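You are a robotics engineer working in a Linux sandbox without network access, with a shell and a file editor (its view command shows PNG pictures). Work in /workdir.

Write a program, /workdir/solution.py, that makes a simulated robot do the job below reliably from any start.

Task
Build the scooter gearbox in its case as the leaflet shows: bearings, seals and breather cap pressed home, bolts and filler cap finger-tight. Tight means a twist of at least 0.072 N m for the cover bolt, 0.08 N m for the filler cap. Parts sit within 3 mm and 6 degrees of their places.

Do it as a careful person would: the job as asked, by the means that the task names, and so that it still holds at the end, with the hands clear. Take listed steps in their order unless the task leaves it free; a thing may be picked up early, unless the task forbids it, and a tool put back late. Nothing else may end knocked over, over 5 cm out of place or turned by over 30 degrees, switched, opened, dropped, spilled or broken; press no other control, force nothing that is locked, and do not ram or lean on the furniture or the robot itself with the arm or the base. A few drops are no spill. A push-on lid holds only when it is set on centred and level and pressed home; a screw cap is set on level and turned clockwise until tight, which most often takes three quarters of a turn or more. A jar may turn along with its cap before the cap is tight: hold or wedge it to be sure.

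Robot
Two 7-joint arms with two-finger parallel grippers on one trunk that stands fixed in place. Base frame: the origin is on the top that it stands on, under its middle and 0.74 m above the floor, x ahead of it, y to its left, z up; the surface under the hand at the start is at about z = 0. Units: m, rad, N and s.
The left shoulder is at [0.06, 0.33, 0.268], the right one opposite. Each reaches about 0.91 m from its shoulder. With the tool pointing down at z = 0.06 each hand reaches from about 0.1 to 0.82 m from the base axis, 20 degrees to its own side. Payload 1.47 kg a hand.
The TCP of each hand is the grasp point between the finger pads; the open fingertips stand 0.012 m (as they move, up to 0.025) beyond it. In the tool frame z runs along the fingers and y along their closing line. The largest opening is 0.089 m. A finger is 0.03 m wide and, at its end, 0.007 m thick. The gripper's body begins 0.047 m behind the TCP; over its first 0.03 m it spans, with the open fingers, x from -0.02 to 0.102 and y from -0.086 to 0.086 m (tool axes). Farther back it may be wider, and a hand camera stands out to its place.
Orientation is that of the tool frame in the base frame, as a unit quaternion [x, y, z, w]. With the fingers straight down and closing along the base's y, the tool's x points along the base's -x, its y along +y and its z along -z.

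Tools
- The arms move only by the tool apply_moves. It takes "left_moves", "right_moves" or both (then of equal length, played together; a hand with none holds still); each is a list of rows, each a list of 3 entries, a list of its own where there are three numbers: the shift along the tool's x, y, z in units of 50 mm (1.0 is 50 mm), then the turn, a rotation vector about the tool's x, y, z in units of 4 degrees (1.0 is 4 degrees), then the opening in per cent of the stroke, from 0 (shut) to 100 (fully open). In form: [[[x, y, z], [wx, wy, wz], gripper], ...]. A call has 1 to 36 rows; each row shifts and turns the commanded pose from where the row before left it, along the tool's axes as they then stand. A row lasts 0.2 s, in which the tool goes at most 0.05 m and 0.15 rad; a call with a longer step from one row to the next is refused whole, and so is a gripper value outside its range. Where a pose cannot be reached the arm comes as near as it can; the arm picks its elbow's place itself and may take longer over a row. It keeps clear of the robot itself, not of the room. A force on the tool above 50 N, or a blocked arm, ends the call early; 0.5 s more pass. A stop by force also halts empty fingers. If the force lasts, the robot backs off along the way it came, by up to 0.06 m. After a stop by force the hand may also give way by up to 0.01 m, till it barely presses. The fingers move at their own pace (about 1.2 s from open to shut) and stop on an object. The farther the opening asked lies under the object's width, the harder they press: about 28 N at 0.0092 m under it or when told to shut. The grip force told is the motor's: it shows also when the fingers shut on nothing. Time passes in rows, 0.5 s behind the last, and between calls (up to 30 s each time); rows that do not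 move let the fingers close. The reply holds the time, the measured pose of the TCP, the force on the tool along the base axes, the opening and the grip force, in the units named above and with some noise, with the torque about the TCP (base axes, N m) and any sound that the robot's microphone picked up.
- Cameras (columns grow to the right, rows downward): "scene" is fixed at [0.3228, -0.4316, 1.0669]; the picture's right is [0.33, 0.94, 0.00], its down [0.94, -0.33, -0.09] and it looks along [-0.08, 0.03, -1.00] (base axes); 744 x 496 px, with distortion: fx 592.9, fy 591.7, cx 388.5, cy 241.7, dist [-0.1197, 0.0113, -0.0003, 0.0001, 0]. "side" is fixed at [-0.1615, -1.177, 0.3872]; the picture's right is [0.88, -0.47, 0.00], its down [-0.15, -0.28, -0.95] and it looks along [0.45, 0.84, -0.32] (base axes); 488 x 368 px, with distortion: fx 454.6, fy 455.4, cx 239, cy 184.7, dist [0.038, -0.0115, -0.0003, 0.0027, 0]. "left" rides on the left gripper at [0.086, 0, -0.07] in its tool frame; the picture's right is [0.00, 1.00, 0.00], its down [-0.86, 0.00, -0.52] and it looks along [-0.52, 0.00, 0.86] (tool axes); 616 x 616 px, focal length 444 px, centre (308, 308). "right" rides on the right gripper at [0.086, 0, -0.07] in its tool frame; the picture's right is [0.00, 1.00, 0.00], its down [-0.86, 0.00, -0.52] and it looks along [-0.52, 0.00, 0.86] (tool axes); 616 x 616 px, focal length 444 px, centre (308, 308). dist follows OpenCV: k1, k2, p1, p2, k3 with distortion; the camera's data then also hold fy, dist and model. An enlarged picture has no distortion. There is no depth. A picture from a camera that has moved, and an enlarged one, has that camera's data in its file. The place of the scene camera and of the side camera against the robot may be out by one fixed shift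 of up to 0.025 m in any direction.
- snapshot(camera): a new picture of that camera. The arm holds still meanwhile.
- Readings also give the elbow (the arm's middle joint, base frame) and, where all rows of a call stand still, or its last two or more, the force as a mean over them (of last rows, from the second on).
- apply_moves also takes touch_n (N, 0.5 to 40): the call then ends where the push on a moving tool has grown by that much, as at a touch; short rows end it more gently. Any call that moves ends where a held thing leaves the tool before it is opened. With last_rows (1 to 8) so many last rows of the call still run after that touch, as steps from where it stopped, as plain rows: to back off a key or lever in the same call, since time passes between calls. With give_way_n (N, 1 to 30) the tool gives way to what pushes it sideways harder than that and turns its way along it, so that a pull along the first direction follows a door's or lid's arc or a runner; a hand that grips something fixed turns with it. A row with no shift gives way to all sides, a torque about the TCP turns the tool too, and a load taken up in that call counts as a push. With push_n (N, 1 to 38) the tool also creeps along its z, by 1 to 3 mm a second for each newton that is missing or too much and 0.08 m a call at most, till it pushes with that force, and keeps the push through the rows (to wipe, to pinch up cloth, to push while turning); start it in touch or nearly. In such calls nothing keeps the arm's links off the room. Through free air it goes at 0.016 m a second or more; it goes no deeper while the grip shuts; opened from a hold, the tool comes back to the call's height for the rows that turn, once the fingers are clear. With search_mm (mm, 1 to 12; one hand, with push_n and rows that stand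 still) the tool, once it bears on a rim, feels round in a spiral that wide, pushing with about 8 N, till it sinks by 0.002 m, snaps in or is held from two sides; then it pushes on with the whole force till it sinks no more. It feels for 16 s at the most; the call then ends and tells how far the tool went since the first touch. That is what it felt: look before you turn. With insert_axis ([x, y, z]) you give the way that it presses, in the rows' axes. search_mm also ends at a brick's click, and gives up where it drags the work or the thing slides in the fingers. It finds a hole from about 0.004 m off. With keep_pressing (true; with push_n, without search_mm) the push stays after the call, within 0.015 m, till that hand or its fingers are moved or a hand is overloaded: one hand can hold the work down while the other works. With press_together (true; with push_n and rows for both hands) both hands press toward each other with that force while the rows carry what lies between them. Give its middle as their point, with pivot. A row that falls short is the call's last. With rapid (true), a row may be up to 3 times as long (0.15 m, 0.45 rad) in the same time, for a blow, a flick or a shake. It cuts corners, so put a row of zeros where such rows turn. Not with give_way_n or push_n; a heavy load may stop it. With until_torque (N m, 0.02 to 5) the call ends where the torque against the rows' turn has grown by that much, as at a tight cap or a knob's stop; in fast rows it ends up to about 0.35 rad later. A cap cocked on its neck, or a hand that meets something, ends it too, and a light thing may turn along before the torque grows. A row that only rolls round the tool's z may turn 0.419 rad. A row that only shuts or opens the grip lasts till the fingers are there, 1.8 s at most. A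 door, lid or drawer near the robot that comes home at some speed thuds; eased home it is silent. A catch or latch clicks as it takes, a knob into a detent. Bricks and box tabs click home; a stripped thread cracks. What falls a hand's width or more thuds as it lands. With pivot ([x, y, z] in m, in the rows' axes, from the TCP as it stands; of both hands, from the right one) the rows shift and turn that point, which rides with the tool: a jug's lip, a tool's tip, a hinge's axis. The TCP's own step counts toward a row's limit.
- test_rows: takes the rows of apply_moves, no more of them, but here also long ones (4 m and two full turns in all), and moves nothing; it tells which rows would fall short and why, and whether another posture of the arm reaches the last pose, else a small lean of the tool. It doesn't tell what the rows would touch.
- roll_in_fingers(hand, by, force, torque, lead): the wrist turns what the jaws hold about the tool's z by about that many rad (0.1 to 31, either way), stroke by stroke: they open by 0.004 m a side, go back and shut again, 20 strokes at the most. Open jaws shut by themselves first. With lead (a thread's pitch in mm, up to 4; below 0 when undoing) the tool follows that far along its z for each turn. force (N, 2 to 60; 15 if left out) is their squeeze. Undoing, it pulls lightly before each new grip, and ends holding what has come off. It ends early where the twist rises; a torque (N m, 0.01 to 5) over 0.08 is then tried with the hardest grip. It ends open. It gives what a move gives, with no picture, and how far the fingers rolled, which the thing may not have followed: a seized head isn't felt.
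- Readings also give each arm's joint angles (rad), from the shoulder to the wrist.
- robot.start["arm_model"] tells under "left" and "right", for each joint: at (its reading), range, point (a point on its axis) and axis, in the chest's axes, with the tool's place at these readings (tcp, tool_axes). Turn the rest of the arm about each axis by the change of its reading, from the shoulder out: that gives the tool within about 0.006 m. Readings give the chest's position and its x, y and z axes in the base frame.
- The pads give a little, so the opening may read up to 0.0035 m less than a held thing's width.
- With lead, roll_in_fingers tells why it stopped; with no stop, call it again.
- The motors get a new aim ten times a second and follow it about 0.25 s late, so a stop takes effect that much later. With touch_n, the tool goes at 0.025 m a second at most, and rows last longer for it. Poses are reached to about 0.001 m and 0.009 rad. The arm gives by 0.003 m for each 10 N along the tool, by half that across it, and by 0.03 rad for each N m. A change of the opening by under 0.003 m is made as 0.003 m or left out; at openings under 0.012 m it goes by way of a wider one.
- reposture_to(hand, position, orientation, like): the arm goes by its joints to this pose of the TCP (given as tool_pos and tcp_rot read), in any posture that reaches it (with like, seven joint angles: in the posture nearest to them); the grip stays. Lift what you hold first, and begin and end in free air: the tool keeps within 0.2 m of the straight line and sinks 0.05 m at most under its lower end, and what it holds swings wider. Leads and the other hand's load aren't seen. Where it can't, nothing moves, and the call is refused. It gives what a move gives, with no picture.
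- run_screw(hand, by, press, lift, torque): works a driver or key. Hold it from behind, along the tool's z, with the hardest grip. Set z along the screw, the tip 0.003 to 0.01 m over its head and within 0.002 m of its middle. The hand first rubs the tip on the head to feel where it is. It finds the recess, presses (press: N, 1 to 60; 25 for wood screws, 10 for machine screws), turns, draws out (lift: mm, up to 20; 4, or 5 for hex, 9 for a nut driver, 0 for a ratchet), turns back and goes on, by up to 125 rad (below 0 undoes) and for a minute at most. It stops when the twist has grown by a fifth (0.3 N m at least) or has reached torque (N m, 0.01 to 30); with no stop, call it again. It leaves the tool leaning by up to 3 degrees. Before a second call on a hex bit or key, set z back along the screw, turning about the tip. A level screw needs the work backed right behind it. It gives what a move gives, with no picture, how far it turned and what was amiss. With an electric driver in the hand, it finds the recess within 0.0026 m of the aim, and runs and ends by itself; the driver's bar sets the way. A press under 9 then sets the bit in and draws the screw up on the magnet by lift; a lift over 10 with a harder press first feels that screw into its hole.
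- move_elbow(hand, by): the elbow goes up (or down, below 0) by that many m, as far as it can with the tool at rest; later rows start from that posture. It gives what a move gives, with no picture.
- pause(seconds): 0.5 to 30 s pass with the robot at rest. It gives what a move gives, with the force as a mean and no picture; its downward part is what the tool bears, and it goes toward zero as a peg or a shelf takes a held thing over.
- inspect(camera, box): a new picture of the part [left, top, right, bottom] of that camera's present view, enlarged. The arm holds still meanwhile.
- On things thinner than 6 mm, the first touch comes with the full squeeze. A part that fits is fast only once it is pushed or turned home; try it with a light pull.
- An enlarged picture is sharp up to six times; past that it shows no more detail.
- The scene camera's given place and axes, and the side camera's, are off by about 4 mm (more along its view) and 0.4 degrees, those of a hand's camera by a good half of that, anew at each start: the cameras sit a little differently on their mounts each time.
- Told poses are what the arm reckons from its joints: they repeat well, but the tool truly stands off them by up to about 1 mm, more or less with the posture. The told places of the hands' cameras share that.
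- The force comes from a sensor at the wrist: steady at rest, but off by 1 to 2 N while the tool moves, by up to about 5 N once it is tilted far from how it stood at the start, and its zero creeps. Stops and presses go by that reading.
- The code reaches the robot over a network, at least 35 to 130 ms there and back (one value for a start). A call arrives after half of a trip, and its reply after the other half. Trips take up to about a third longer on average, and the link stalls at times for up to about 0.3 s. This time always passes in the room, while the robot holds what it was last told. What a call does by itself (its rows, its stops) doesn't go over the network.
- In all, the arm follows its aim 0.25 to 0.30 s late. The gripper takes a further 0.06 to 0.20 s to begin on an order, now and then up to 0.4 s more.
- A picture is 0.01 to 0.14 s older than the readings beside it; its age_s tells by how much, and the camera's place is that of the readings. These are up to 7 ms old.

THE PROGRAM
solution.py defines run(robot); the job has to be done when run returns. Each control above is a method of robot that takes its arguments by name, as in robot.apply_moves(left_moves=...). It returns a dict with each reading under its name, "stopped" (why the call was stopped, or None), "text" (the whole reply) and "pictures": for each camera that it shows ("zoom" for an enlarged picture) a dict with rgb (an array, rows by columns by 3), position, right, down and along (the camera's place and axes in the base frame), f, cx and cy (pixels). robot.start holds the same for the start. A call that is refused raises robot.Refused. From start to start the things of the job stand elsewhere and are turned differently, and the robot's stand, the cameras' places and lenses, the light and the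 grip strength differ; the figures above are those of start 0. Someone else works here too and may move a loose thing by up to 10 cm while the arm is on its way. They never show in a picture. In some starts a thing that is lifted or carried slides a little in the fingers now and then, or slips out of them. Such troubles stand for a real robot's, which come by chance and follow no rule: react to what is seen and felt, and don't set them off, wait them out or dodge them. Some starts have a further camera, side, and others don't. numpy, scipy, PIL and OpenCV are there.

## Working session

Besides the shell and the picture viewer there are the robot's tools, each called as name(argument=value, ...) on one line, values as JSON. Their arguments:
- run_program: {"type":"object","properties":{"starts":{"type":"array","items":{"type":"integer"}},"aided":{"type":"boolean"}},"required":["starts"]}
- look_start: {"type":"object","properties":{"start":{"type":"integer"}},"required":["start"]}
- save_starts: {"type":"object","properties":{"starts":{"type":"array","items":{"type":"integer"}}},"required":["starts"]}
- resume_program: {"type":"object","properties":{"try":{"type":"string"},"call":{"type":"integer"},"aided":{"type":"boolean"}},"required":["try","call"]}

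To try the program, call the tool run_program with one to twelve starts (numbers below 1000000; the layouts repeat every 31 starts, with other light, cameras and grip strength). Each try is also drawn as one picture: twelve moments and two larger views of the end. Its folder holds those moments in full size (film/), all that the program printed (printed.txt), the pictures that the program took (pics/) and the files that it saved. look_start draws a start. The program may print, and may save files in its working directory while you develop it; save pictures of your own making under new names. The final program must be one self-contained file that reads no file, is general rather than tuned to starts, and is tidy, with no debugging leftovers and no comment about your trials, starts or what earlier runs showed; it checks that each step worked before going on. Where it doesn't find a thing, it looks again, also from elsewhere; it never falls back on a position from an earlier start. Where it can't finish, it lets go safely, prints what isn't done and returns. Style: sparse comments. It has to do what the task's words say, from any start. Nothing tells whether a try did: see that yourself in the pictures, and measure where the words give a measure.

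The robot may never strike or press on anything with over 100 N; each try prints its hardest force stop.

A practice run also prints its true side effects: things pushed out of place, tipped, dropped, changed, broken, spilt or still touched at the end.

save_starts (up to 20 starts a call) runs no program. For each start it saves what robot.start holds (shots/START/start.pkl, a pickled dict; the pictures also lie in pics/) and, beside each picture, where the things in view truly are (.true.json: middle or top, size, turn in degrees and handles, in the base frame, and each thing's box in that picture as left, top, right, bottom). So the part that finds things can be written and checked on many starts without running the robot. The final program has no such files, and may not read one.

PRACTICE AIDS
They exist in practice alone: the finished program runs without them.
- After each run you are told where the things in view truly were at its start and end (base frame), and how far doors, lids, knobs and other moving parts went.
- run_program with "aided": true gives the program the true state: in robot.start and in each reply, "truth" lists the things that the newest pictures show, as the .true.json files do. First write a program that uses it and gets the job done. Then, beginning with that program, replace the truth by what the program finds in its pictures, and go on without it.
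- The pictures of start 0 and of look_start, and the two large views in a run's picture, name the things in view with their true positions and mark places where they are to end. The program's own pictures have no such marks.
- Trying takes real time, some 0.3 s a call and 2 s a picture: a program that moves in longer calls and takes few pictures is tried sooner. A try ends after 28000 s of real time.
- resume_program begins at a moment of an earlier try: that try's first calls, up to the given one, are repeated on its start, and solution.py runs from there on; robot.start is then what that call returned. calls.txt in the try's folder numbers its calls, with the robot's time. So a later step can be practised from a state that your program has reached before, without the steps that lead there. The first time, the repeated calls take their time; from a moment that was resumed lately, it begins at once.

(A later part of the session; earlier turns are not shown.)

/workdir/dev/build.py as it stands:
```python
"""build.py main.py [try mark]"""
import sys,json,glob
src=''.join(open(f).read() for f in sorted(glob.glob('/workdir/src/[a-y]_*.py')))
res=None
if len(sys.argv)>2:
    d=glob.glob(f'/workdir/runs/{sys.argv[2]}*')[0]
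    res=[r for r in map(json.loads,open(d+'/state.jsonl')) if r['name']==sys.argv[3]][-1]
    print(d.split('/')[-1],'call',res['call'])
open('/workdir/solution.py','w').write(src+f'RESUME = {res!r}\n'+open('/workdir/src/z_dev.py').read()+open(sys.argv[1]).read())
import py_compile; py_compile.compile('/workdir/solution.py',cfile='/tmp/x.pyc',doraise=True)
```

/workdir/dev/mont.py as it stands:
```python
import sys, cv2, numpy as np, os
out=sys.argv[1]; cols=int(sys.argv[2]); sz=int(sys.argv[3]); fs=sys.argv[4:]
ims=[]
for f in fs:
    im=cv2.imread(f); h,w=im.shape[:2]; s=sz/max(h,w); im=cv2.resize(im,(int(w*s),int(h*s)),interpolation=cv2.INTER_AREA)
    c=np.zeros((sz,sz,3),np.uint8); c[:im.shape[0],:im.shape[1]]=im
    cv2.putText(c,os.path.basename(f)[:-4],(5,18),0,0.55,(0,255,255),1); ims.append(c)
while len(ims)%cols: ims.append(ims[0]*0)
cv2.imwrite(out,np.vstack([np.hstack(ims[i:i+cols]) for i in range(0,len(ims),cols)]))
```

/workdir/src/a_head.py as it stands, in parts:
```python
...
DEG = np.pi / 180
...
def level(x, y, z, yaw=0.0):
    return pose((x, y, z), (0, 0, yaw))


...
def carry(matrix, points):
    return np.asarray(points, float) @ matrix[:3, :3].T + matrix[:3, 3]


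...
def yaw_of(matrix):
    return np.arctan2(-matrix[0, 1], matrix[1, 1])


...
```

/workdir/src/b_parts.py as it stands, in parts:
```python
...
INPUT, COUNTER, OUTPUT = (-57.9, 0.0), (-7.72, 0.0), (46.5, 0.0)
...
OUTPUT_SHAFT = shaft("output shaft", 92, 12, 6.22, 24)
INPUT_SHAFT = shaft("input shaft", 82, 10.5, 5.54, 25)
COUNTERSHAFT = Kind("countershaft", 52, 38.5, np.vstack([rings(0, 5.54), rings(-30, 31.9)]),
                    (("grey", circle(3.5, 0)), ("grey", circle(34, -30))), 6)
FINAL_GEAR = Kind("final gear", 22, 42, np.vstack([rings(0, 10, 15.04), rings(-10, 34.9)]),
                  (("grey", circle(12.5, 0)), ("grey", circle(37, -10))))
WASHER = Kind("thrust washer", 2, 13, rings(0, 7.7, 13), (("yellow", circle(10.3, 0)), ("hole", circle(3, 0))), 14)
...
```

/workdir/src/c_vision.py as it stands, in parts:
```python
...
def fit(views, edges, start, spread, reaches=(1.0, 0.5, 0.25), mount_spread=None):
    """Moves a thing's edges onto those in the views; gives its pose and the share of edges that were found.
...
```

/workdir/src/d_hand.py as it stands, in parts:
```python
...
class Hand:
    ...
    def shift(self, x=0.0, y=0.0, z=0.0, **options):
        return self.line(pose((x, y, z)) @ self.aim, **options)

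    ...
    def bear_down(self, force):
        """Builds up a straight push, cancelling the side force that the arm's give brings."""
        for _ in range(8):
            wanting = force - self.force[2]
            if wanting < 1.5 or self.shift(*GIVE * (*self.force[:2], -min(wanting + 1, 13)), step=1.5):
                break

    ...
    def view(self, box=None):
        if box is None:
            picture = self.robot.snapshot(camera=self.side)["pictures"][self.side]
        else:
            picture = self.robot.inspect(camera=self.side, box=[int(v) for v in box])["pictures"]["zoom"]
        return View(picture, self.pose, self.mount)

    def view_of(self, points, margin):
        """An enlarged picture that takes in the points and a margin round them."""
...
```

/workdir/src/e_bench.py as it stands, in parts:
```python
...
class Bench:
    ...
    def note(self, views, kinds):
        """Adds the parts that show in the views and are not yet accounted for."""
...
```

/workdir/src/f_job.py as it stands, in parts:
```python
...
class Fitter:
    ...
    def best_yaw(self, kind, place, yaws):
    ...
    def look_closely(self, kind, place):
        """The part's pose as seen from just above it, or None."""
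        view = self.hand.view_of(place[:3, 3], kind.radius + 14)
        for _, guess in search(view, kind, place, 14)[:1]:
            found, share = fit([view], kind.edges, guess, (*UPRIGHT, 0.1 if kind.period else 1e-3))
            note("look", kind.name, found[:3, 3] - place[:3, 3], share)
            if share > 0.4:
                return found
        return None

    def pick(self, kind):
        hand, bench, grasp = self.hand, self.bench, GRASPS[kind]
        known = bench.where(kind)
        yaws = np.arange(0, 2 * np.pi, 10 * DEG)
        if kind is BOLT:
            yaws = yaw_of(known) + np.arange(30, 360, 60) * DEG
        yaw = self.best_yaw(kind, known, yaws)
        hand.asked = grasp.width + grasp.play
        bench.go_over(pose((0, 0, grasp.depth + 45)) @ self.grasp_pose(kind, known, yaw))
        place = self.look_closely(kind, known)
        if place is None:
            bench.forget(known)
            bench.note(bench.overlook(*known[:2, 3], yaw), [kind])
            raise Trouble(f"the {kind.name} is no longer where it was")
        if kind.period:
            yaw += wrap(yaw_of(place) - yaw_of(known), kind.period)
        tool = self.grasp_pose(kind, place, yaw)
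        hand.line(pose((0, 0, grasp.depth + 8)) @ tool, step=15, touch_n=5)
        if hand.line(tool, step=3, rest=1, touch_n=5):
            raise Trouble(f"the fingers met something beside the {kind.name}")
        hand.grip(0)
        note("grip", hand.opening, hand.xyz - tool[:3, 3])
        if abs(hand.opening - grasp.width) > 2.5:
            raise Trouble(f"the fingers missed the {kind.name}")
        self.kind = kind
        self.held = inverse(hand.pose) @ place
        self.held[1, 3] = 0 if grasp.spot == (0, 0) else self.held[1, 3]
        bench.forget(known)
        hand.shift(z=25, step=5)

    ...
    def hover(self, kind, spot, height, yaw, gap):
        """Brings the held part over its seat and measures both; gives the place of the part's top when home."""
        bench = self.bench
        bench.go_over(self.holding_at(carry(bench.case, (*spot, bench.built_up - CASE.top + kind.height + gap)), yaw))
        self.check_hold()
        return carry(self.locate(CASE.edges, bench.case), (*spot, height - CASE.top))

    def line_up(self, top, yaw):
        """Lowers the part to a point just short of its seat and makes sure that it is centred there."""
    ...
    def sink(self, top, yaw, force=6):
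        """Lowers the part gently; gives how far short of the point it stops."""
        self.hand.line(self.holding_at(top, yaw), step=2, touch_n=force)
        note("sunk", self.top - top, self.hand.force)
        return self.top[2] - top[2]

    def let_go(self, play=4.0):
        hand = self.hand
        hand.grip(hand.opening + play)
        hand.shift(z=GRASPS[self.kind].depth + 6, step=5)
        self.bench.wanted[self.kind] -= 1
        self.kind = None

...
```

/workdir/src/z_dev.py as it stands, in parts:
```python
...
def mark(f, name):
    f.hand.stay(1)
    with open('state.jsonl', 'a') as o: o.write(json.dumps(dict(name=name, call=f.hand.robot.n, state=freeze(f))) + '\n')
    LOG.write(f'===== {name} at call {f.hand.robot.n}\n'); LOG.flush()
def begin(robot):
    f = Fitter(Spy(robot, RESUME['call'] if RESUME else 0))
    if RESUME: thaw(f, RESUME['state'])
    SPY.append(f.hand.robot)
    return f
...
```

```bash
cd /workdir; sed -n '/^41 /,$p' runs/010_start0/log.txt | cut -c1-230; python -c "
import numpy as np
e=np.loadtxt('runs/010_start0/err.txt'); e=e[(abs(e[:,1:4])<1.5).all(1)][2:]
np.set_printoptions(precision=2,suppress=True)
print(e[:,1:].mean(0),e[:,1:].std(0),[round(np.corrcoef(e[1:,i],e[:-1,i])[0,1],2) for i in range(1,7)])"; python dev/mont.py /tmp/m.jpg 3 500 $(ls runs/010_start0/pics/*right.png | tail -6 | sed -n '2p;4p;6p') $(ls runs/010_start0/pics/*zoom.png | tail -3)
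```

```text
41 snapsh
   [[  -0.      1.     -0.    240.43]
 [  -1.     -0.     -0.   -430.3 ]
 [  -0.      0.      1.     63.7 ]
 [   0.      0.      0.      1.  ]] [[ 1.   -0.    0.    0.6 ]
 [ 0.    1.   -0.01  0.77]
 [-0.    0.01  1.   -3.25]
 [ 0.    0.    0.    1.  ]]
42 apply_ r1 d=[0. 0. 0.] w=[0. 0. 0.] g=88.8 -> t=72 p=[ 242.7 -431.6  235.1] yaw=-69.2 tilt=[ 0.1 -0.1] F=[-0.1 -0.3  0.2] T=[ 0.05 -0.02 -0.01] o=88.8/0
===== start at call 42
43 apply_ r1 d=[ 0.  0. -5.] w=[0. 0. 0.] g=43.6 -> t=73 p=[ 242.3 -431.2  239.9] yaw=-69.2 tilt=[ 0.1 -0.1] F=[ 0.  -0.2 -0.2] T=[ 0.02  0.01 -0.01] o=43.5/0
44 repost -> t=79 p=[ 156.8 -640.8  240.3] yaw=-50.1 tilt=[0.1 0.2] F=[-0.2 -0.2 -0.3] T=[ 0.02 -0.03 -0.01] o=43.5/0
45 apply_ r6 d=[  0.    0.  160.5] w=[0. 0. 0.] g=43.6 -> t=81 p=[ 157.  -640.8   79.6] yaw=-50.1 tilt=[0.  0.1] F=[ 0.1 -0.2 -0.1] T=[ 0.02  0.02 -0.01] o=43.5/0
46 inspec box=[226, 230, 388, 392]
   look small bearing [-1.46  0.4  -0.44] 0.87
47 apply_ r3 d=[ 1.2 -0.8 37.4] w=[0. 0. 0.] g=43.6 touch_n=5 -> t=84 p=[ 155.6 -640.6   42.2] yaw=-50.1 tilt=[-0.   0.3] F=[0.1 0.1 0. ] T=[-0.02  0.02  0.  ] o=43.5/0
48 apply_ r6 d=[ 0.   0.  13.5] w=[0. 0. 0.] g=43.6 touch_n=5 -> t=85 p=[ 155.4 -640.5   28.3] yaw=-50.1 tilt=[0.  0.1] F=[-0.3 -0.4  0.2] T=[ 0.05 -0.05 -0.02] o=43.5/0
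49 apply_ r2 d=[0. 0. 0.] w=[0. 0. 0.] g=0.0 -> t=87 p=[ 155.4 -640.5   28.4] yaw=-50.1 tilt=[0.  0.1] F=[-0.1 -0.1  0.2] T=[ 0.02 -0.03 -0.01] o=31.5/28
   grip 31.50 [-0.37  0.2  -0.17]
50 apply_ r6 d=[  0.   0. -25.] w=[0. 0. 0.] g=0.0 -> t=89 p=[ 155.5 -641.2   53.4] yaw=-50.1 tilt=[0.  0.1] F=[-0.2 -0.5 -0.2] T=[ 0.07 -0.03 -0.01] o=31.5/28
51 apply_ r5 d=[   0.     0.  -186.4] w=[0. 0. 0.] g=0.0 -> t=91 p=[ 155.7 -640.2  240.3] yaw=-49.9 tilt=[-0.   0.3] F=[-0.3 -0.2 -0.3] T=[ 0.02 -0.05 -0.02] o=31.5/28
52 repost -> t=96 p=[ 240.2 -372.1  240.1] yaw=-90.3 tilt=[0.1 0.1] F=[-0.3 -0.2 -0.5] T=[ 0.02 -0.04 -0.01] o=31.5/28
53 apply_ r5 d=[ -0.2   0.2 127.3] w=[0. 0. 0.] g=0.0 -> t=98 p=[ 240.1 -372.2  112.7] yaw=-90.3 tilt=[0.1 0.1] F=[-0.3  0.   0. ] T=[ 0.   -0.05 -0.01] o=31.5/28
54 inspec box=[234, 332, 381, 479]
   hold [-0.41  0.   18.84] [ 0.3   0.11 18.71] [-0.12 -0.01] 0.87
55 snapsh
   locate [-0.54 -0.34  0.17] -0.01 0.54
56 apply_ r4 d=[-0.8 -0.5 49.9] w=[-0.1 -0.2  0. ] g=0.0 touch_n=8 -> t=101 p=[ 239.9 -373.2   62.6] yaw=-90.3 tilt=[0. 0.] F=[ 0.  -0.1 -0.3] T=[ 0.01 -0.01 -0.01] o=31.5/28
57 apply_ r3 d=[0. 0. 8.] w=[0. 0. 0.] g=0.0 touch_n=8 -> t=102 p=[ 239.7 -373.    54.7] yaw=-90.4 tilt=[0. 0.] F=[-0.2 -0.2  0. ] T=[ 0.03 -0.04 -0.01] o=31.5/28
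   lined [ -0.27  -0.08 -10.1 ]
58 apply_ r3 d=[0.  0.  5.7] w=[0. 0. 0.] g=0.0 touch_n=6 -> t=104 p=[ 239.7 -373.3   49.2] yaw=-90.4 tilt=[-0.1 -0.1] F=[-1.6 -2.2  0.3] T=[-0.05  0.01 -0.02] o=31.5/28
   sunk [-0.29 -0.43  0.1 ] [-1.6 -2.2  0.3]
59 snapsh
60 apply_ r2 d=[0. 0. 0.] w=[0. 0. 0.] g=34.5 -> t=105 p=[ 239.7 -373.3   49.1] yaw=-89.9 tilt=[-0.1 -0.1] F=[-0.4 -0.1 -0.1] T=[ 0.01 -0.06 -0.01] o=34.5/0
61 apply_ r3 d=[ -0.   -0.  -11.5] w=[0. 0. 0.] g=34.5 -> t=106 p=[ 239.8 -372.7   60.5] yaw=-89.9 tilt=[-0.1 -0.1] F=[-0.3  0.1 -0.1] T=[-0.02 -0.04 -0.02] o=34.5/0
62 apply_ r2 d=[0. 0. 0.] w=[0. 0. 0.] g=0.0 -> t=108 p=[ 239.8 -372.7   60.5] yaw=-89.9 tilt=[-0.1 -0.1] F=[-0.1 -0.2 -0.1] T=[ 0.03 -0.01 -0.02] o=0.0/23
63 apply_ r9 d=[ 0.3  0.1 13.3] w=[-0.   0.1  0. ] g=0.0 touch_n=4 -> t=110 p=[ 240.1 -373.2   51.4] yaw=-89.9 tilt=[-0.1 -0.1] F=[-0.2 -0.1  1.1] T=[ 0.03 -0.05 -0.01] o=0.0/22 STOP stopped in row 8 (right hand): touch
   touch 1.12
64 apply_ r3 d=[-0.  -0.   3.9] w=[0. 0. 0.] g=0.0 -> t=112 p=[ 240.3 -373.4   51.2] yaw=-90.0 tilt=[-0.1 -0.1] F=[-2.3  0.8 13. ] T=[ 0.07  0.05 -0.02] o=0.0/22
65 apply_ r1 d=[ 0.1 -0.3  0.9] w=[0. 0. 0.] g=0.0 -> t=112 p=[ 240.3 -373.4   51.2] yaw=-90.0 tilt=[-0.1 -0.1] F=[-4.5  1.5 16.6] T=[ 0.08  0.06 -0.01] o=0.0/22
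   press 0.92 [-4.5  1.5 16.6] False
66 apply_ r3 d=[ 0.2 -0.6  3.7] w=[0. 0. 0.] g=0.0 -> t=114 p=[ 240.2 -373.5   50.2] yaw=-90.2 tilt=[-0.  -0.2] F=[-6.  -1.1 23.4] T=[0.09 0.17 0.05] o=0.0/22 || heard: snap
67 apply_ r2 d=[-0.2 -0.8  1.7] w=[0. 0. 0.] g=0.0 -> t=115 p=[ 240.2 -373.6   50.2] yaw=-90.2 tilt=[ 0.2 -0. ] F=[-5.9  2.6 30.5] T=[0.08 0.15 0.01] o=0.0/22
   press -0.08 [-5.9  2.6 30.5] True
68 apply_ r4 d=[ -0.1   1.9 -17.1] w=[-0.  0.  0.] g=0.0 -> t=116 p=[ 240.  -372.4   58.5] yaw=-90.2 tilt=[-0.1 -0.1] F=[-0.3 -0.4 -0.2] T=[ 0.05 -0.05 -0.02] o=0.0/23
   dict_keys(['stopped', 'text', 't', 'left_tool_pos', 'left_tcp_rot', 'left_force', 'left_torque', 'left_opening', 'left_grip_force', 'left_joint angles', 'left_elbow', 'right_tool_pos', 'right_tcp_rot', 'right_force', 'right_tor
69 apply_ r1 d=[0. 0. 0.] w=[0. 0. 0.] g=0.0 -> t=117 p=[ 240.  -372.5   58.4] yaw=-90.2 tilt=[-0.1 -0.1] F=[ 0.  -0.2  0.2] T=[ 0.02 -0.01 -0.02] o=0.0/22
===== small bearing at call 69
70 apply_ r5 d=[   0.     0.  -181.7] w=[0. 0. 0.] g=46.6 -> t=118 p=[ 240.1 -372.   240.3] yaw=-90.1 tilt=[ 0.2 -0.1] F=[ 0.1 -0.3  0.2] T=[ 0.04  0.01 -0.02] o=46.5/0
71 repost -> t=122 p=[ 157.3 -717.1  239.6] yaw=-99.8 tilt=[0.3 0.2] F=[-0.1 -0.3  0.1] T=[ 0.04 -0.02 -0.02] o=46.5/0
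72 apply_ r5 d=[  0.    0.  159.7] w=[0. 0. 0.] g=46.6 -> t=123 p=[ 158.1 -716.9   80.4] yaw=-99.7 tilt=[0.2 0.1] F=[ 0.  -0.3  0.1] T=[ 0.04 -0.01 -0.02] o=46.5/0
73 inspec box=[221, 226, 391, 396]
   look medium bearing [-1.75 -0.99 -0.64] 0.89
74 apply_ r3 d=[-1.3 -1.5 37.6] w=[0. 0. 0.] g=46.6 touch_n=5 -> t=126 p=[ 156.2 -717.9   43. ] yaw=-99.8 tilt=[0.2 0.1] F=[-0.1 -0.4  0. ] T=[ 0.06 -0.02 -0.01] o=46.5/0
75 apply_ r6 d=[ 0.  0. 14.] w=[0. 0. 0.] g=46.6 touch_n=5 -> t=127 p=[ 156.3 -718.    29.3] yaw=-99.8 tilt=[0.2 0.1] F=[-0.1  0.   0.3] T=[-0.01 -0.03 -0.01] o=46.5/0
76 apply_ r2 d=[0. 0. 0.] w=[0. 0. 0.] g=0.0 -> t=129 p=[ 156.3 -717.9   29. ] yaw=-99.8 tilt=[0.2 0.1] F=[ 0.2 -0.2  0.1] T=[ 0.02  0.03 -0.01] o=34.8/28
   grip 34.80 [ 0.31 -0.05  0.3 ]
77 apply_ r5 d=[  0.   0. -25.] w=[0. 0. 0.] g=0.0 -> t=131 p=[ 155.7 -717.5   53.7] yaw=-99.8 tilt=[0.2 0.1] F=[-0.1 -0.1 -0.6] T=[ 0.02 -0.02 -0.02] o=34.8/28
78 apply_ r5 d=[   0.     0.  -186.3] w=[0. 0. 0.] g=0.0 -> t=132 p=[ 155.7 -716.9  240.5] yaw=-99.7 tilt=[0.2 0.1] F=[-0.1 -0.2 -1. ] T=[ 0.04 -0.02 -0.02] o=34.8/28
79 repost -> t=137 p=[ 239.8 -423.1  240.1] yaw=90.0 tilt=[-0.2  0. ] F=[-0.2 -0.2 -0.4] T=[ 0.02 -0.02 -0.01] o=34.8/27
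80 apply_ r5 d=[ -0.1  -0.1 126.6] w=[0. 0. 0.] g=0.0 -> t=139 p=[ 239.9 -423.   113.2] yaw=90.0 tilt=[-0.2  0. ] F=[-0.1 -0.1 -0.4] T=[ 0.01 -0.02 -0.01] o=34.8/28
81 inspec box=[228, 325, 387, 484]
   hold [-0.08  0.   18.63] [ 0.06 -0.49 17.64] [0.06 0.36] 0.98
82 snapsh
   locate [-0.23 -0.04  0.14] -0.01 0.72
83 apply_ r4 d=[-0.3  0.4 50.9] w=[-0.3 -0.  -0. ] g=0.0 touch_n=8 -> t=142 p=[ 239.4 -422.8   62.4] yaw=90.0 tilt=[-0.2  0. ] F=[-0.3  0.1 -0.5] T=[-0.02 -0.04 -0.01] o=34.8/28
84 apply_ r3 d=[-0. -0.  8.] w=[0. 0. 0.] g=0.0 touch_n=8 -> t=143 p=[ 240.2 -422.3   53.5] yaw=90.0 tilt=[-0.2  0. ] F=[-0.1 -0.5 -0.4] T=[ 0.06  0.   -0.01] o=34.8/28
   lined [  0.42   0.2  -12.  ]
85 apply_ r4 d=[-0.  -0.   6.2] w=[0. 0. 0.] g=0.0 touch_n=6 -> t=144 p=[ 239.7 -422.5   48.5] yaw=90.0 tilt=[-0.2  0. ] F=[-0.1 -0.1  0.3] T=[ 0.01 -0.05 -0.02] o=34.8/28
   sunk [-0.12 -0.01  0.2 ] [-0.1 -0.1  0.3]
86 snapsh
87 apply_ r2 d=[0. 0. 0.] w=[0. 0. 0.] g=37.8 -> t=146 p=[ 239.7 -422.6   48.4] yaw=90.0 tilt=[-0.6  0.2] F=[-0.3 -0.1  0. ] T=[ 0.02 -0.04 -0.02] o=37.5/0
88 apply_ r3 d=[  0.    0.1 -12. ] w=[0. 0. 0.] g=37.8 -> t=147 p=[ 239.6 -422.7   60.5] yaw=90.0 tilt=[-0.5  0.2] F=[-0.1  0.   0.3] T=[-0.01 -0.02 -0.01] o=37.5/0
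89 apply_ r2 d=[0. 0. 0.] w=[0. 0. 0.] g=0.0 -> t=149 p=[ 239.6 -422.6   60.4] yaw=90.0 tilt=[-0.5  0.2] F=[-0.1  0.1  0. ] T=[-0.02 -0.02 -0.01] o=0.0/23
90 apply_ r9 d=[ 0.1 -0.4 12.2] w=[ 0.4 -0.1  0. ] g=0.0 touch_n=4 -> t=151 p=[ 240.  -422.8   52.3] yaw=90.0 tilt=[-0.2  0. ] F=[-0.1  0.2  1. ] T=[-0.02 -0.05 -0.02] o=0.0/22 STOP stopped in row 8 (right hand): touch
   touch 1.25
91 apply_ r3 d=[-0.   0.   3.9] w=[0. 0. 0.] g=0.0 -> t=152 p=[ 240.2 -422.9   52.2] yaw=89.8 tilt=[-0.2  0.1] F=[-5.5  3.9 14. ] T=[ 0.07  0.05 -0.04] o=0.0/22
   press 1.15 [-5.5  3.9 14. ] False
92 apply_ r3 d=[-0.5  0.8  3.9] w=[0. 0. 0.] g=0.0 -> t=153 p=[ 240.2 -423.    52.1] yaw=89.8 tilt=[-0.1  0.1] F=[-8.1  7.3 25.7] T=[ 0.1   0.16 -0.04] o=0.0/22
93 apply_ r2 d=[-1.   1.1  1. ] w=[0. 0. 0.] g=0.0 -> t=154 p=[ 240.1 -422.9   52. ] yaw=89.8 tilt=[ 0.2 -0. ] F=[-6.4  4.6 26.9] T=[ 0.13  0.07 -0.07] o=0.0/22
   press 0.95 [-6.4  4.6 26.9] False
94 apply_ r3 d=[-0.6  0.9  3.6] w=[0. 0. 0.] g=0.0 -> t=156 p=[ 239.8 -422.8   51.2] yaw=89.8 tilt=[0.1 0.1] F=[-6.7  6.3 33.7] T=[ 0.17  0.17 -0.03] o=0.0/22 || heard: snap
95 apply_ r2 d=[-0.9  0.9  1.6] w=[0. 0. 0.] g=0.0 -> t=157 p=[ 239.7 -422.8   51.2] yaw=89.8 tilt=[ 0.3 -0. ] F=[-6.4  6.1 38.3] T=[ 0.25  0.18 -0.03] o=0.0/22
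   press 0.15 [-6.4  6.1 38.3] True
96 apply_ r5 d=[  3.1  -3.9 -20.8] w=[ 0.1 -0.   0. ] g=0.0 -> t=158 p=[ 239.9 -422.1   59.4] yaw=90.0 tilt=[-0.2  0. ] F=[ 0.   0.1 -0.3] T=[-0.02  0.01 -0.01] o=0.0/23
   dict_keys(['stopped', 'text', 't', 'left_tool_pos', 'left_tcp_rot', 'left_force', 'left_torque', 'left_opening', 'left_grip_force', 'left_joint angles', 'left_elbow', 'right_tool_pos', 'right_tcp_rot', 'right_force', 'right_tor
97 apply_ r1 d=[0. 0. 0.] w=[0. 0. 0.] g=0.0 -> t=159 p=[ 240.1 -422.3   59.4] yaw=90.0 tilt=[-0.2  0. ] F=[ 0.2 -0.2 -0.3] T=[ 0.03  0.04 -0.01] o=0.0/23
===== medium bearing at call 97
98 apply_ r5 d=[   0.     0.  -180.9] w=[0. 0. 0.] g=51.6 -> t=161 p=[ 239.6 -422.5  240.7] yaw=90.0 tilt=[-0.1 -0.1] F=[-0.1 -1.1  0.4] T=[ 0.15 -0.02 -0.01] o=51.6/0
99 repost -> t=163 p=[  72.2 -696.5  239.5] yaw=90.2 tilt=[0.1 0.2] F=[ 0.  -0.2  0.2] T=[ 0.02 -0.01 -0.01] o=51.6/0
100 apply_ r5 d=[  0.   0. 159.] w=[0. 0. 0.] g=51.6 -> t=165 p=[  71.9 -695.7   81. ] yaw=90.2 tilt=[0.1 0.2] F=[ 0.  -0.4  0.1] T=[ 0.07  0.   -0.01] o=51.6/0
101 inspec box=[214, 217, 399, 402]
   look large bearing [-2.88  0.11 -0.32] 0.95
102 apply_ r3 d=[-0.1  2.9 37.3] w=[0. 0. 0.] g=51.6 touch_n=5 -> t=167 p=[  69.6 -695.6   43.7] yaw=90.2 tilt=[0.1 0.2] F=[-0.1  0.   0.3] T=[-0.02 -0.02  0.  ] o=51.6/0
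103 apply_ r6 d=[ 0.   0.  14.5] w=[0. 0. 0.] g=51.6 touch_n=5 -> t=169 p=[  69.9 -695.9   29.4] yaw=90.2 tilt=[0.1 0.1] F=[-0.3 -0.4  0.2] T=[ 0.06 -0.04 -0.01] o=51.6/0
104 apply_ r2 d=[0. 0. 0.] w=[0. 0. 0.] g=0.0 -> t=171 p=[  69.8 -696.    29.6] yaw=90.2 tilt=[0.1 0.1] F=[ 0.  -0.1  0.4] T=[ 0.01  0.   -0.01] o=39.9/26
   grip 39.90 [ 0.2  -0.12  0.4 ]
105 apply_ r6 d=[  0.   0. -25.] w=[0. 0. 0.] g=0.0 -> t=173 p=[  69.7 -696.2   54.6] yaw=90.2 tilt=[0.1 0.1] F=[ 0.  -0.2 -0.5] T=[ 0.02  0.   -0.02] o=39.9/28
106 apply_ r5 d=[   0.     0.  -185.8] w=[0. 0. 0.] g=0.0 -> t=174 p=[  69.1 -695.3  240.7] yaw=90.2 tilt=[0.1 0.2] F=[ 0.2 -0.3 -0.5] T=[ 0.04  0.02 -0.02] o=39.9/27
107 repost -> t=176 p=[ 240.5 -476.2  239.6] yaw=90.2 tilt=[-0.   0.2] F=[ 0.   0.3 -0.3] T=[-0.04  0.    0.  ] o=39.9/27
108 apply_ r5 d=[ -0.   -0.1 126.5] w=[0. 0. 0.] g=0.0 -> t=178 p=[ 239.5 -476.7  113.4] yaw=90.2 tilt=[-0.   0.2] F=[ 0.1 -0.4 -0.3] T=[ 0.05  0.02 -0.02] o=39.9/27
109 inspec box=[218, 316, 397, 495]
   hold [-0.08  0.   17.92] [-0.07 -0.08 17.72] [-0.15  0.09] 1.00
110 snapsh
   locate [-0.39  0.04  0.4 ] 0.00 0.76
111 apply_ r4 d=[-0.1  0.2 49.7] w=[-0.  -0.2  0. ] g=0.0 touch_n=8 -> t=180 p=[ 239.6 -476.8   63.5] yaw=90.2 tilt=[-0.   0.2] F=[-0.1 -0.1 -0.3] T=[ 0.01 -0.02 -0.01] o=39.9/27
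112 apply_ r3 d=[ 0. -0.  8.] w=[0. 0. 0.] g=0.0 touch_n=8 -> t=182 p=[ 239.6 -477.1   55.9] yaw=90.2 tilt=[-0.   0.2] F=[ 0.  -0.2 -0.2] T=[0.02 0.   0.  ] o=39.9/27
   lined [ -0.32  -0.28 -11.85]
113 apply_ r4 d=[ 0.  -0.   6.7] w=[0. 0. 0.] g=0.0 touch_n=6 -> t=183 p=[ 239.4 -476.8   48.9] yaw=90.2 tilt=[-0.   0.2] F=[ 0.   0.  -0.6] T=[ 0.   -0.01  0.  ] o=39.9/28
   sunk [-0.54  0.02 -0.15] [ 0.   0.  -0.6]
114 snapsh
115 apply_ r2 d=[0. 0. 0.] w=[0. 0. 0.] g=42.9 -> t=184 p=[ 239.4 -476.8   48.9] yaw=89.7 tilt=[0.  0.2] F=[-0.2  0.   0.1] T=[ 0.   -0.03 -0.01] o=42.9/0
116 apply_ r3 d=[ -0.    0.  -12.5] w=[0. 0. 0.] g=42.9 -> t=186 p=[ 239.4 -476.5   61.7] yaw=89.7 tilt=[0.  0.2] F=[-0.2 -0.1  0.1] T=[ 0.   -0.03 -0.02] o=42.9/0
117 apply_ r2 d=[0. 0. 0.] w=[0. 0. 0.] g=0.0 -> t=187 p=[ 239.5 -476.5   61.6] yaw=89.7 tilt=[0.  0.2] F=[-0.1 -0.1  0.1] T=[ 0.01 -0.02 -0.02] o=0.0/20
118 apply_ r9 d=[-0.1 -0.1 12.3] w=[ 0.1  0.1 -0. ] g=0.0 touch_n=4 -> t=190 p=[ 239.5 -476.9   53.3] yaw=89.7 tilt=[0.  0.2] F=[-0.4  0.   0.9] T=[-0.01  0.   -0.02] o=0.0/20 STOP stopped in row 8 (right hand): touch
   touch 1.08
119 apply_ r3 d=[0.  0.1 3.9] w=[0. 0. 0.] g=0.0 -> t=191 p=[ 240.2 -477.5   53.3] yaw=89.7 tilt=[0.1 0.1] F=[-2.3  2.7 11.1] T=[ 0.05  0.01 -0.02] o=0.0/23
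120 apply_ r2 d=[-0.4  0.3  1.5] w=[0. 0. 0.] g=0.0 -> t=192 p=[ 240.4 -477.4   53.2] yaw=89.7 tilt=[0. 0.] F=[-4.4  1.5 14.2] T=[ 0.04  0.1  -0.02] o=0.0/22
   press 0.98 [-4.4  1.5 14.2] False
121 apply_ r3 d=[-0.2  0.6  3.9] w=[0. 0. 0.] g=0.0 -> t=193 p=[ 240.5 -477.4   53.1] yaw=89.7 tilt=[0. 0.] F=[-7.   4.2 25.1] T=[0.12 0.17 0.  ] o=0.0/22
122 apply_ r2 d=[-0.6  1.   1.2] w=[0. 0. 0.] g=0.0 -> t=194 p=[ 240.4 -477.4   53. ] yaw=89.7 tilt=[ 0.2 -0. ] F=[-5.9  4.6 27. ] T=[0.15 0.17 0.  ] o=0.0/21
   press 0.78 [-5.9  4.6 27. ] False
123 apply_ r3 d=[-0.6  0.8  3.6] w=[0. 0. 0.] g=0.0 -> t=195 p=[ 239.7 -477.1   52.1] yaw=89.7 tilt=[ 0.2 -0. ] F=[-6.6  7.6 34.9] T=[ 0.23  0.2  -0.02] o=0.0/22 || heard: snap
124 apply_ r2 d=[-1.1  0.9  1.2] w=[0. 0. 0.] g=0.0 -> t=196 p=[ 239.7 -477.1   52.1] yaw=89.7 tilt=[ 0.3 -0. ] F=[-7.6  4.5 36.4] T=[ 0.28  0.21 -0.01] o=0.0/22
125 apply_ r1 d=[-0.6  1.1  0.8] w=[0. 0. 0.] g=0.0 -> t=197 p=[ 239.6 -477.1   52.1] yaw=89.7 tilt=[ 0.4 -0.1] F=[-6.5  5.2 38.1] T=[ 0.29  0.18 -0.02] o=0.0/22
   press -0.12 [-6.5  5.2 38.1] True
126 apply_ r5 d=[  3.5  -4.8 -23. ] w=[ 0.  0. -0.] g=0.0 -> t=199 p=[ 239.4 -477.    60.3] yaw=89.7 tilt=[0.1 0.1] F=[-0.1  0.4 -0.1] T=[-0.06 -0.03 -0.01] o=0.0/20
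   dict_keys(['stopped', 'text', 't', 'left_tool_pos', 'left_tcp_rot', 'left_force', 'left_torque', 'left_opening', 'left_grip_force', 'left_joint angles', 'left_elbow', 'right_tool_pos', 'right_tcp_rot', 'right_force', 'right_tor
127 apply_ r1 d=[0. 0. 0.] w=[0. 0. 0.] g=0.0 -> t=200 p=[ 239.3 -476.9   60. ] yaw=89.7 tilt=[0.  0.2] F=[-0.2 -0.1 -0.4] T=[ 0.01 -0.04 -0.01] o=0.0/20
===== large bearing at call 127
128 apply_ r5 d=[   0.     0.  -179.8] w=[0. 0. 0.] g=28.8 -> t=201 p=[ 239.1 -476.4  240.1] yaw=89.7 tilt=[0.1 0.1] F=[-0.2 -0.2 -0.3] T=[ 0.04 -0.03 -0.01] o=28.8/0
129 repost -> t=204 p=[ 425.8 -485.   240.1] yaw=90.2 tilt=[0.2 0. ] F=[-0.2  0.1 -0.2] T=[-0.02 -0.04 -0.01] o=28.8/0
130 apply_ r3 d=[ 0.   0.  72.2] w=[0. 0. 0.] g=28.8 -> t=206 p=[ 427.2 -484.1  168. ] yaw=90.2 tilt=[0.2 0. ] F=[-0.3 -0.1  0.1] T=[ 0.02 -0.06 -0.01] o=28.8/0
131 inspec box=[240, 239, 380, 379]
132 apply_ r3 d=[  0.    0.  -92.3] w=[0. 0. 0.] g=28.8 -> t=207 p=[ 425.9 -483.8  260.4] yaw=90.2 tilt=[0.2 0. ] F=[-0.2  0.   0.1] T=[-0.02 -0.04 -0.02] o=28.8/0
133 apply_ r3 d=[-29.8   0.   -2. ] w=[ 0. 15.  0.] g=28.8 -> t=208 p=[ 427.5 -454.6  260.8] yaw=90.0 tilt=[  0.  -15.1] F=[ 0.1 -0.3  0. ] T=[ 0.04  0.01 -0.01] o=28.8/0
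134 inspec box=[0, 0, 390, 390]
135 inspec box=[226, 0, 616, 390]
[-0.17  0.01  0.07  0.07 -0.04  0.02] [0.35 0.3  0.28 0.11 0.11 0.17] [np.float64(0.26), np.float64(0.05), np.float64(0.22), np.float64(0.43), np.float64(0.51), np.float64(0.66)]
```

View /tmp/m.jpg

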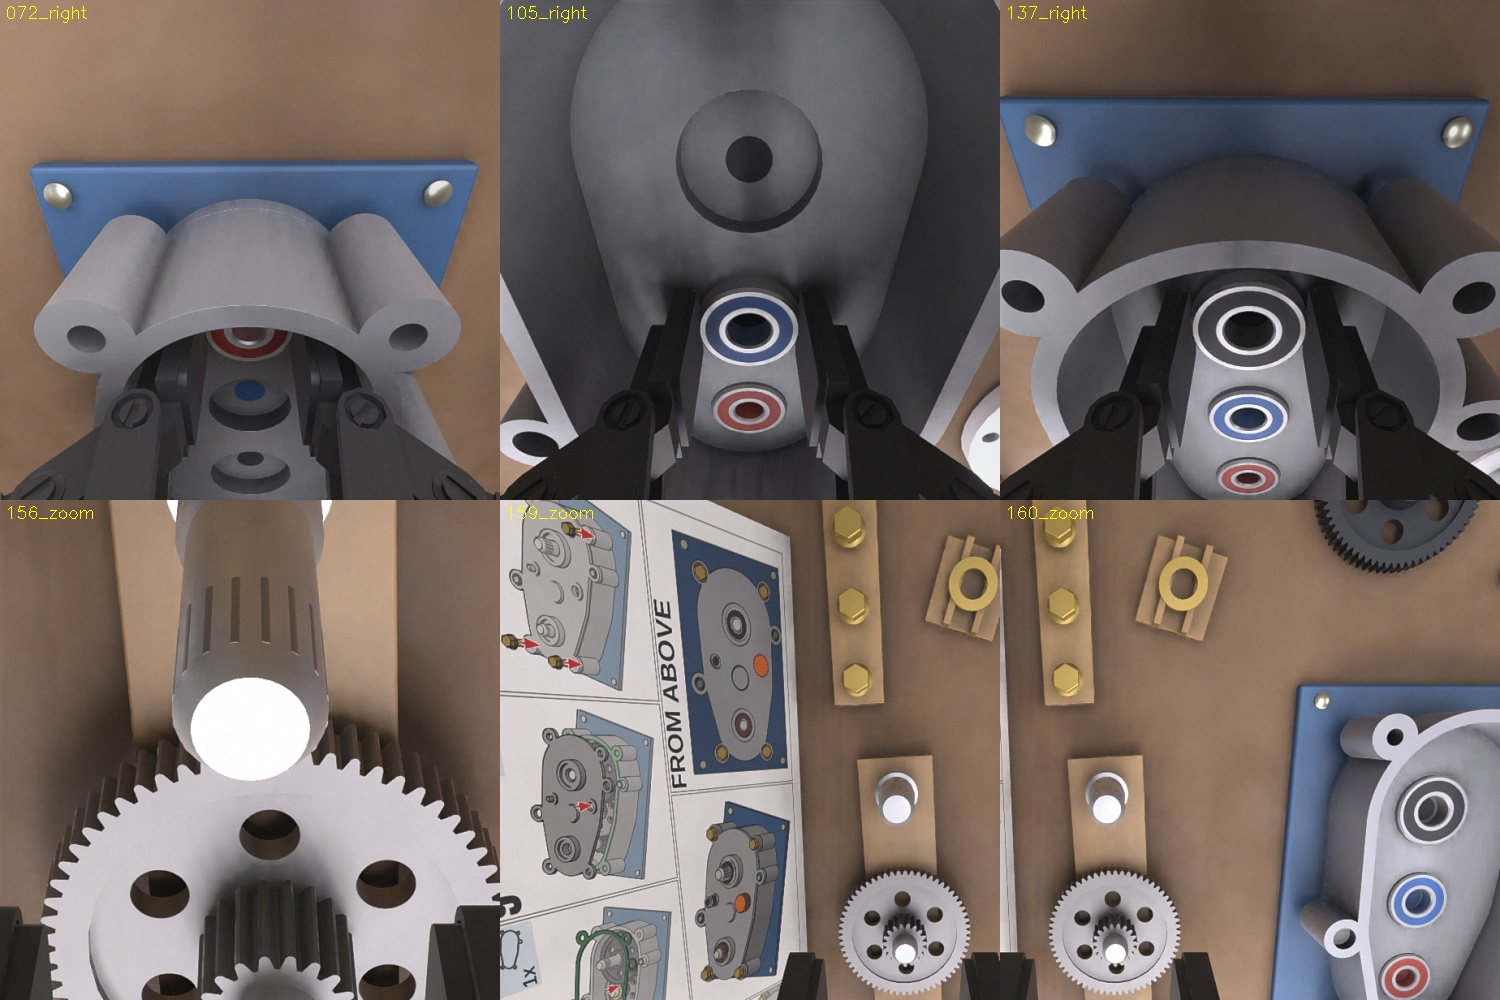

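```bash
cd /workdir; python - <<'EOF'
s=open('src/f_job.py').read()
s=s.replace("view = self.hand.view_of(place[:3, 3], kind.radius + 14)","view = self.hand.view_of(carry(place, ((0, 0, 0), (0, 0, -kind.height))), kind.radius + 14)")
s=s.replace('''        yaw = self.best_yaw(kind, known, yaws)
''','''        if kind is WASHER:
            yaws = rails + np.array([0, np.pi])
        yaw = self.best_yaw(kind, known, yaws)
''').replace("def pick(self, kind):","def pick(self, kind, rails=0):")
open('src/f_job.py','w').write(s)
EOF
cat > dev/m2.py <<'EOF'
def rest(f, kind, seat):
    hand = f.hand
    hand.shift(z=30); v = hand.view_of(seat, 20 if kind.radius < 30 else 45)
    r = fit([v], kind.edges, level(*seat), (2, 2, 1, .02, .02, .001), (3, 2, 1, .5, .25))
    note('rest', r[0][:3, 3] - seat, r[0][:2, 2] / DEG, r[1])
def run(robot):
    f = begin(robot); hand, bench = f.hand, f.bench
    for kind, spot, turn, z in ((OUTPUT_SHAFT, OUTPUT, 180, 112), (INPUT_SHAFT, INPUT, 0, 100), (COUNTERSHAFT, COUNTER, 180, 71)):
        f.pick(kind)
        yaw = yaw_of(bench.case) + turn * DEG
        seat = f.hover(kind, spot, z, yaw, 10)
        if kind is COUNTERSHAFT:
            f.line_up(seat + (0, 0, 20), yaw)
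            mark(f, 'counter above')
        else:
            f.line_up(seat + (0, 0, 11), yaw)
        if f.sink(seat + (0, 0, -2), yaw) > 3:
            hand.view()
            hand.bear_down(8); note(f.top - seat)
        hand.view()
        f.let_go(6)
        rest(f, kind, seat)
        bench.built_up = 112
        mark(f, kind.name)
    kind = FINAL_GEAR
    f.pick(kind)
    yaw = yaw_of(bench.case) + np.pi
    seat = f.hover(kind, OUTPUT, 66, yaw, 10)
    mark(f, 'gear above')
    f.line_up(seat + (0, 0, 70), yaw)
    f.sink(seat + (0, 0, -2), yaw)
    hand.view()
    hand.bear_down(8); note(f.top - seat)
    hand.view()
EOF
python dev/build.py dev/m2.py 010 'large bearing'
```

```text
010_start0 call 127
```

resume_program(try="010_start0", call=127)

```text
start 0: the program ran to its end; ended at 338 s after 101 calls; force stops 0; side effects: gb gear is still touched; picture: runs/011_start0/film.png
truly, at the start (base frame, m): input shaft middle [0.417, -0.317, 0.047], turned -87.0 degrees; countershaft middle [0.422, -0.402, 0.032], turned -87.0 degrees; output shaft middle [0.427, -0.487, 0.052], turned -87.0 degrees; final gear middle [0.273, -0.648, 0.011], turned -94.0 degrees; thrust washer middle [0.386, -0.597, 0.015], turned -106.0 degrees; hollow dowel middle [0.116, -0.6, 0.009], turned -68.0 degrees; hollow dowel middle [0.203, -0.604, 0.009], turned -57.0 degrees; case gasket middle [0.375, -0.154, 0.013], turned -97.0 degrees; gearbox cover middle [0.176, -0.138, 0.009], turned -68.0 degrees; small ball bearing middle [0.156, -0.641, 0.005], turned -98.0 degrees; medium ball bearing middle [0.157, -0.718, 0.006], turned -82.0 degrees; large ball bearing middle [0.07, -0.696, 0.006], turned -77.0 degrees; cover bolt middle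 [0.448, -0.548, 0.018], turned -88.0 degrees; cover bolt middle [0.45, -0.584, 0.018], turned -88.0 degrees; cover bolt middle [0.451, -0.62, 0.018], turned -88.0 degrees; cover bolt middle [0.452, -0.656, 0.018], turned -88.0 degrees
truly, at the end (base frame, m): input shaft middle [0.24, -0.373, 0.059], turned 93.0 degrees; countershaft middle [0.24, -0.425, 0.052], turned 95.0 degrees; output shaft middle [0.24, -0.477, 0.066], turned -87.0 degrees; final gear middle [0.241, -0.479, 0.084], turned -95.0 degrees; thrust washer middle [0.386, -0.597, 0.015], turned -106.0 degrees; hollow dowel middle [0.116, -0.6, 0.009], turned -68.0 degrees; hollow dowel middle [0.203, -0.604, 0.009], turned -57.0 degrees; case gasket middle [0.375, -0.154, 0.013], turned -97.0 degrees; gearbox cover middle [0.176, -0.138, 0.009], turned -68.0 degrees; small ball bearing middle [0.24, -0.373, 0.021], turned -142.0 degrees; medium ball bearing middle [0.24, -0.423, 0.022], turned 108.0 degrees; large ball bearing middle [0.24, -0.477, 0.022], turned -78.0 degrees; cover bolt middle [0.448, -0.548, 0.018], turned -88.0 degrees; cover bolt middle [0.45, -0.584, 0.018], turned -88.0 degrees; cover bolt middle [0.451, -0.62, 0.018], turned -88.0 degrees; cover bolt middle [0.452, -0.656, 0.018], turned -88.0 degrees
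```

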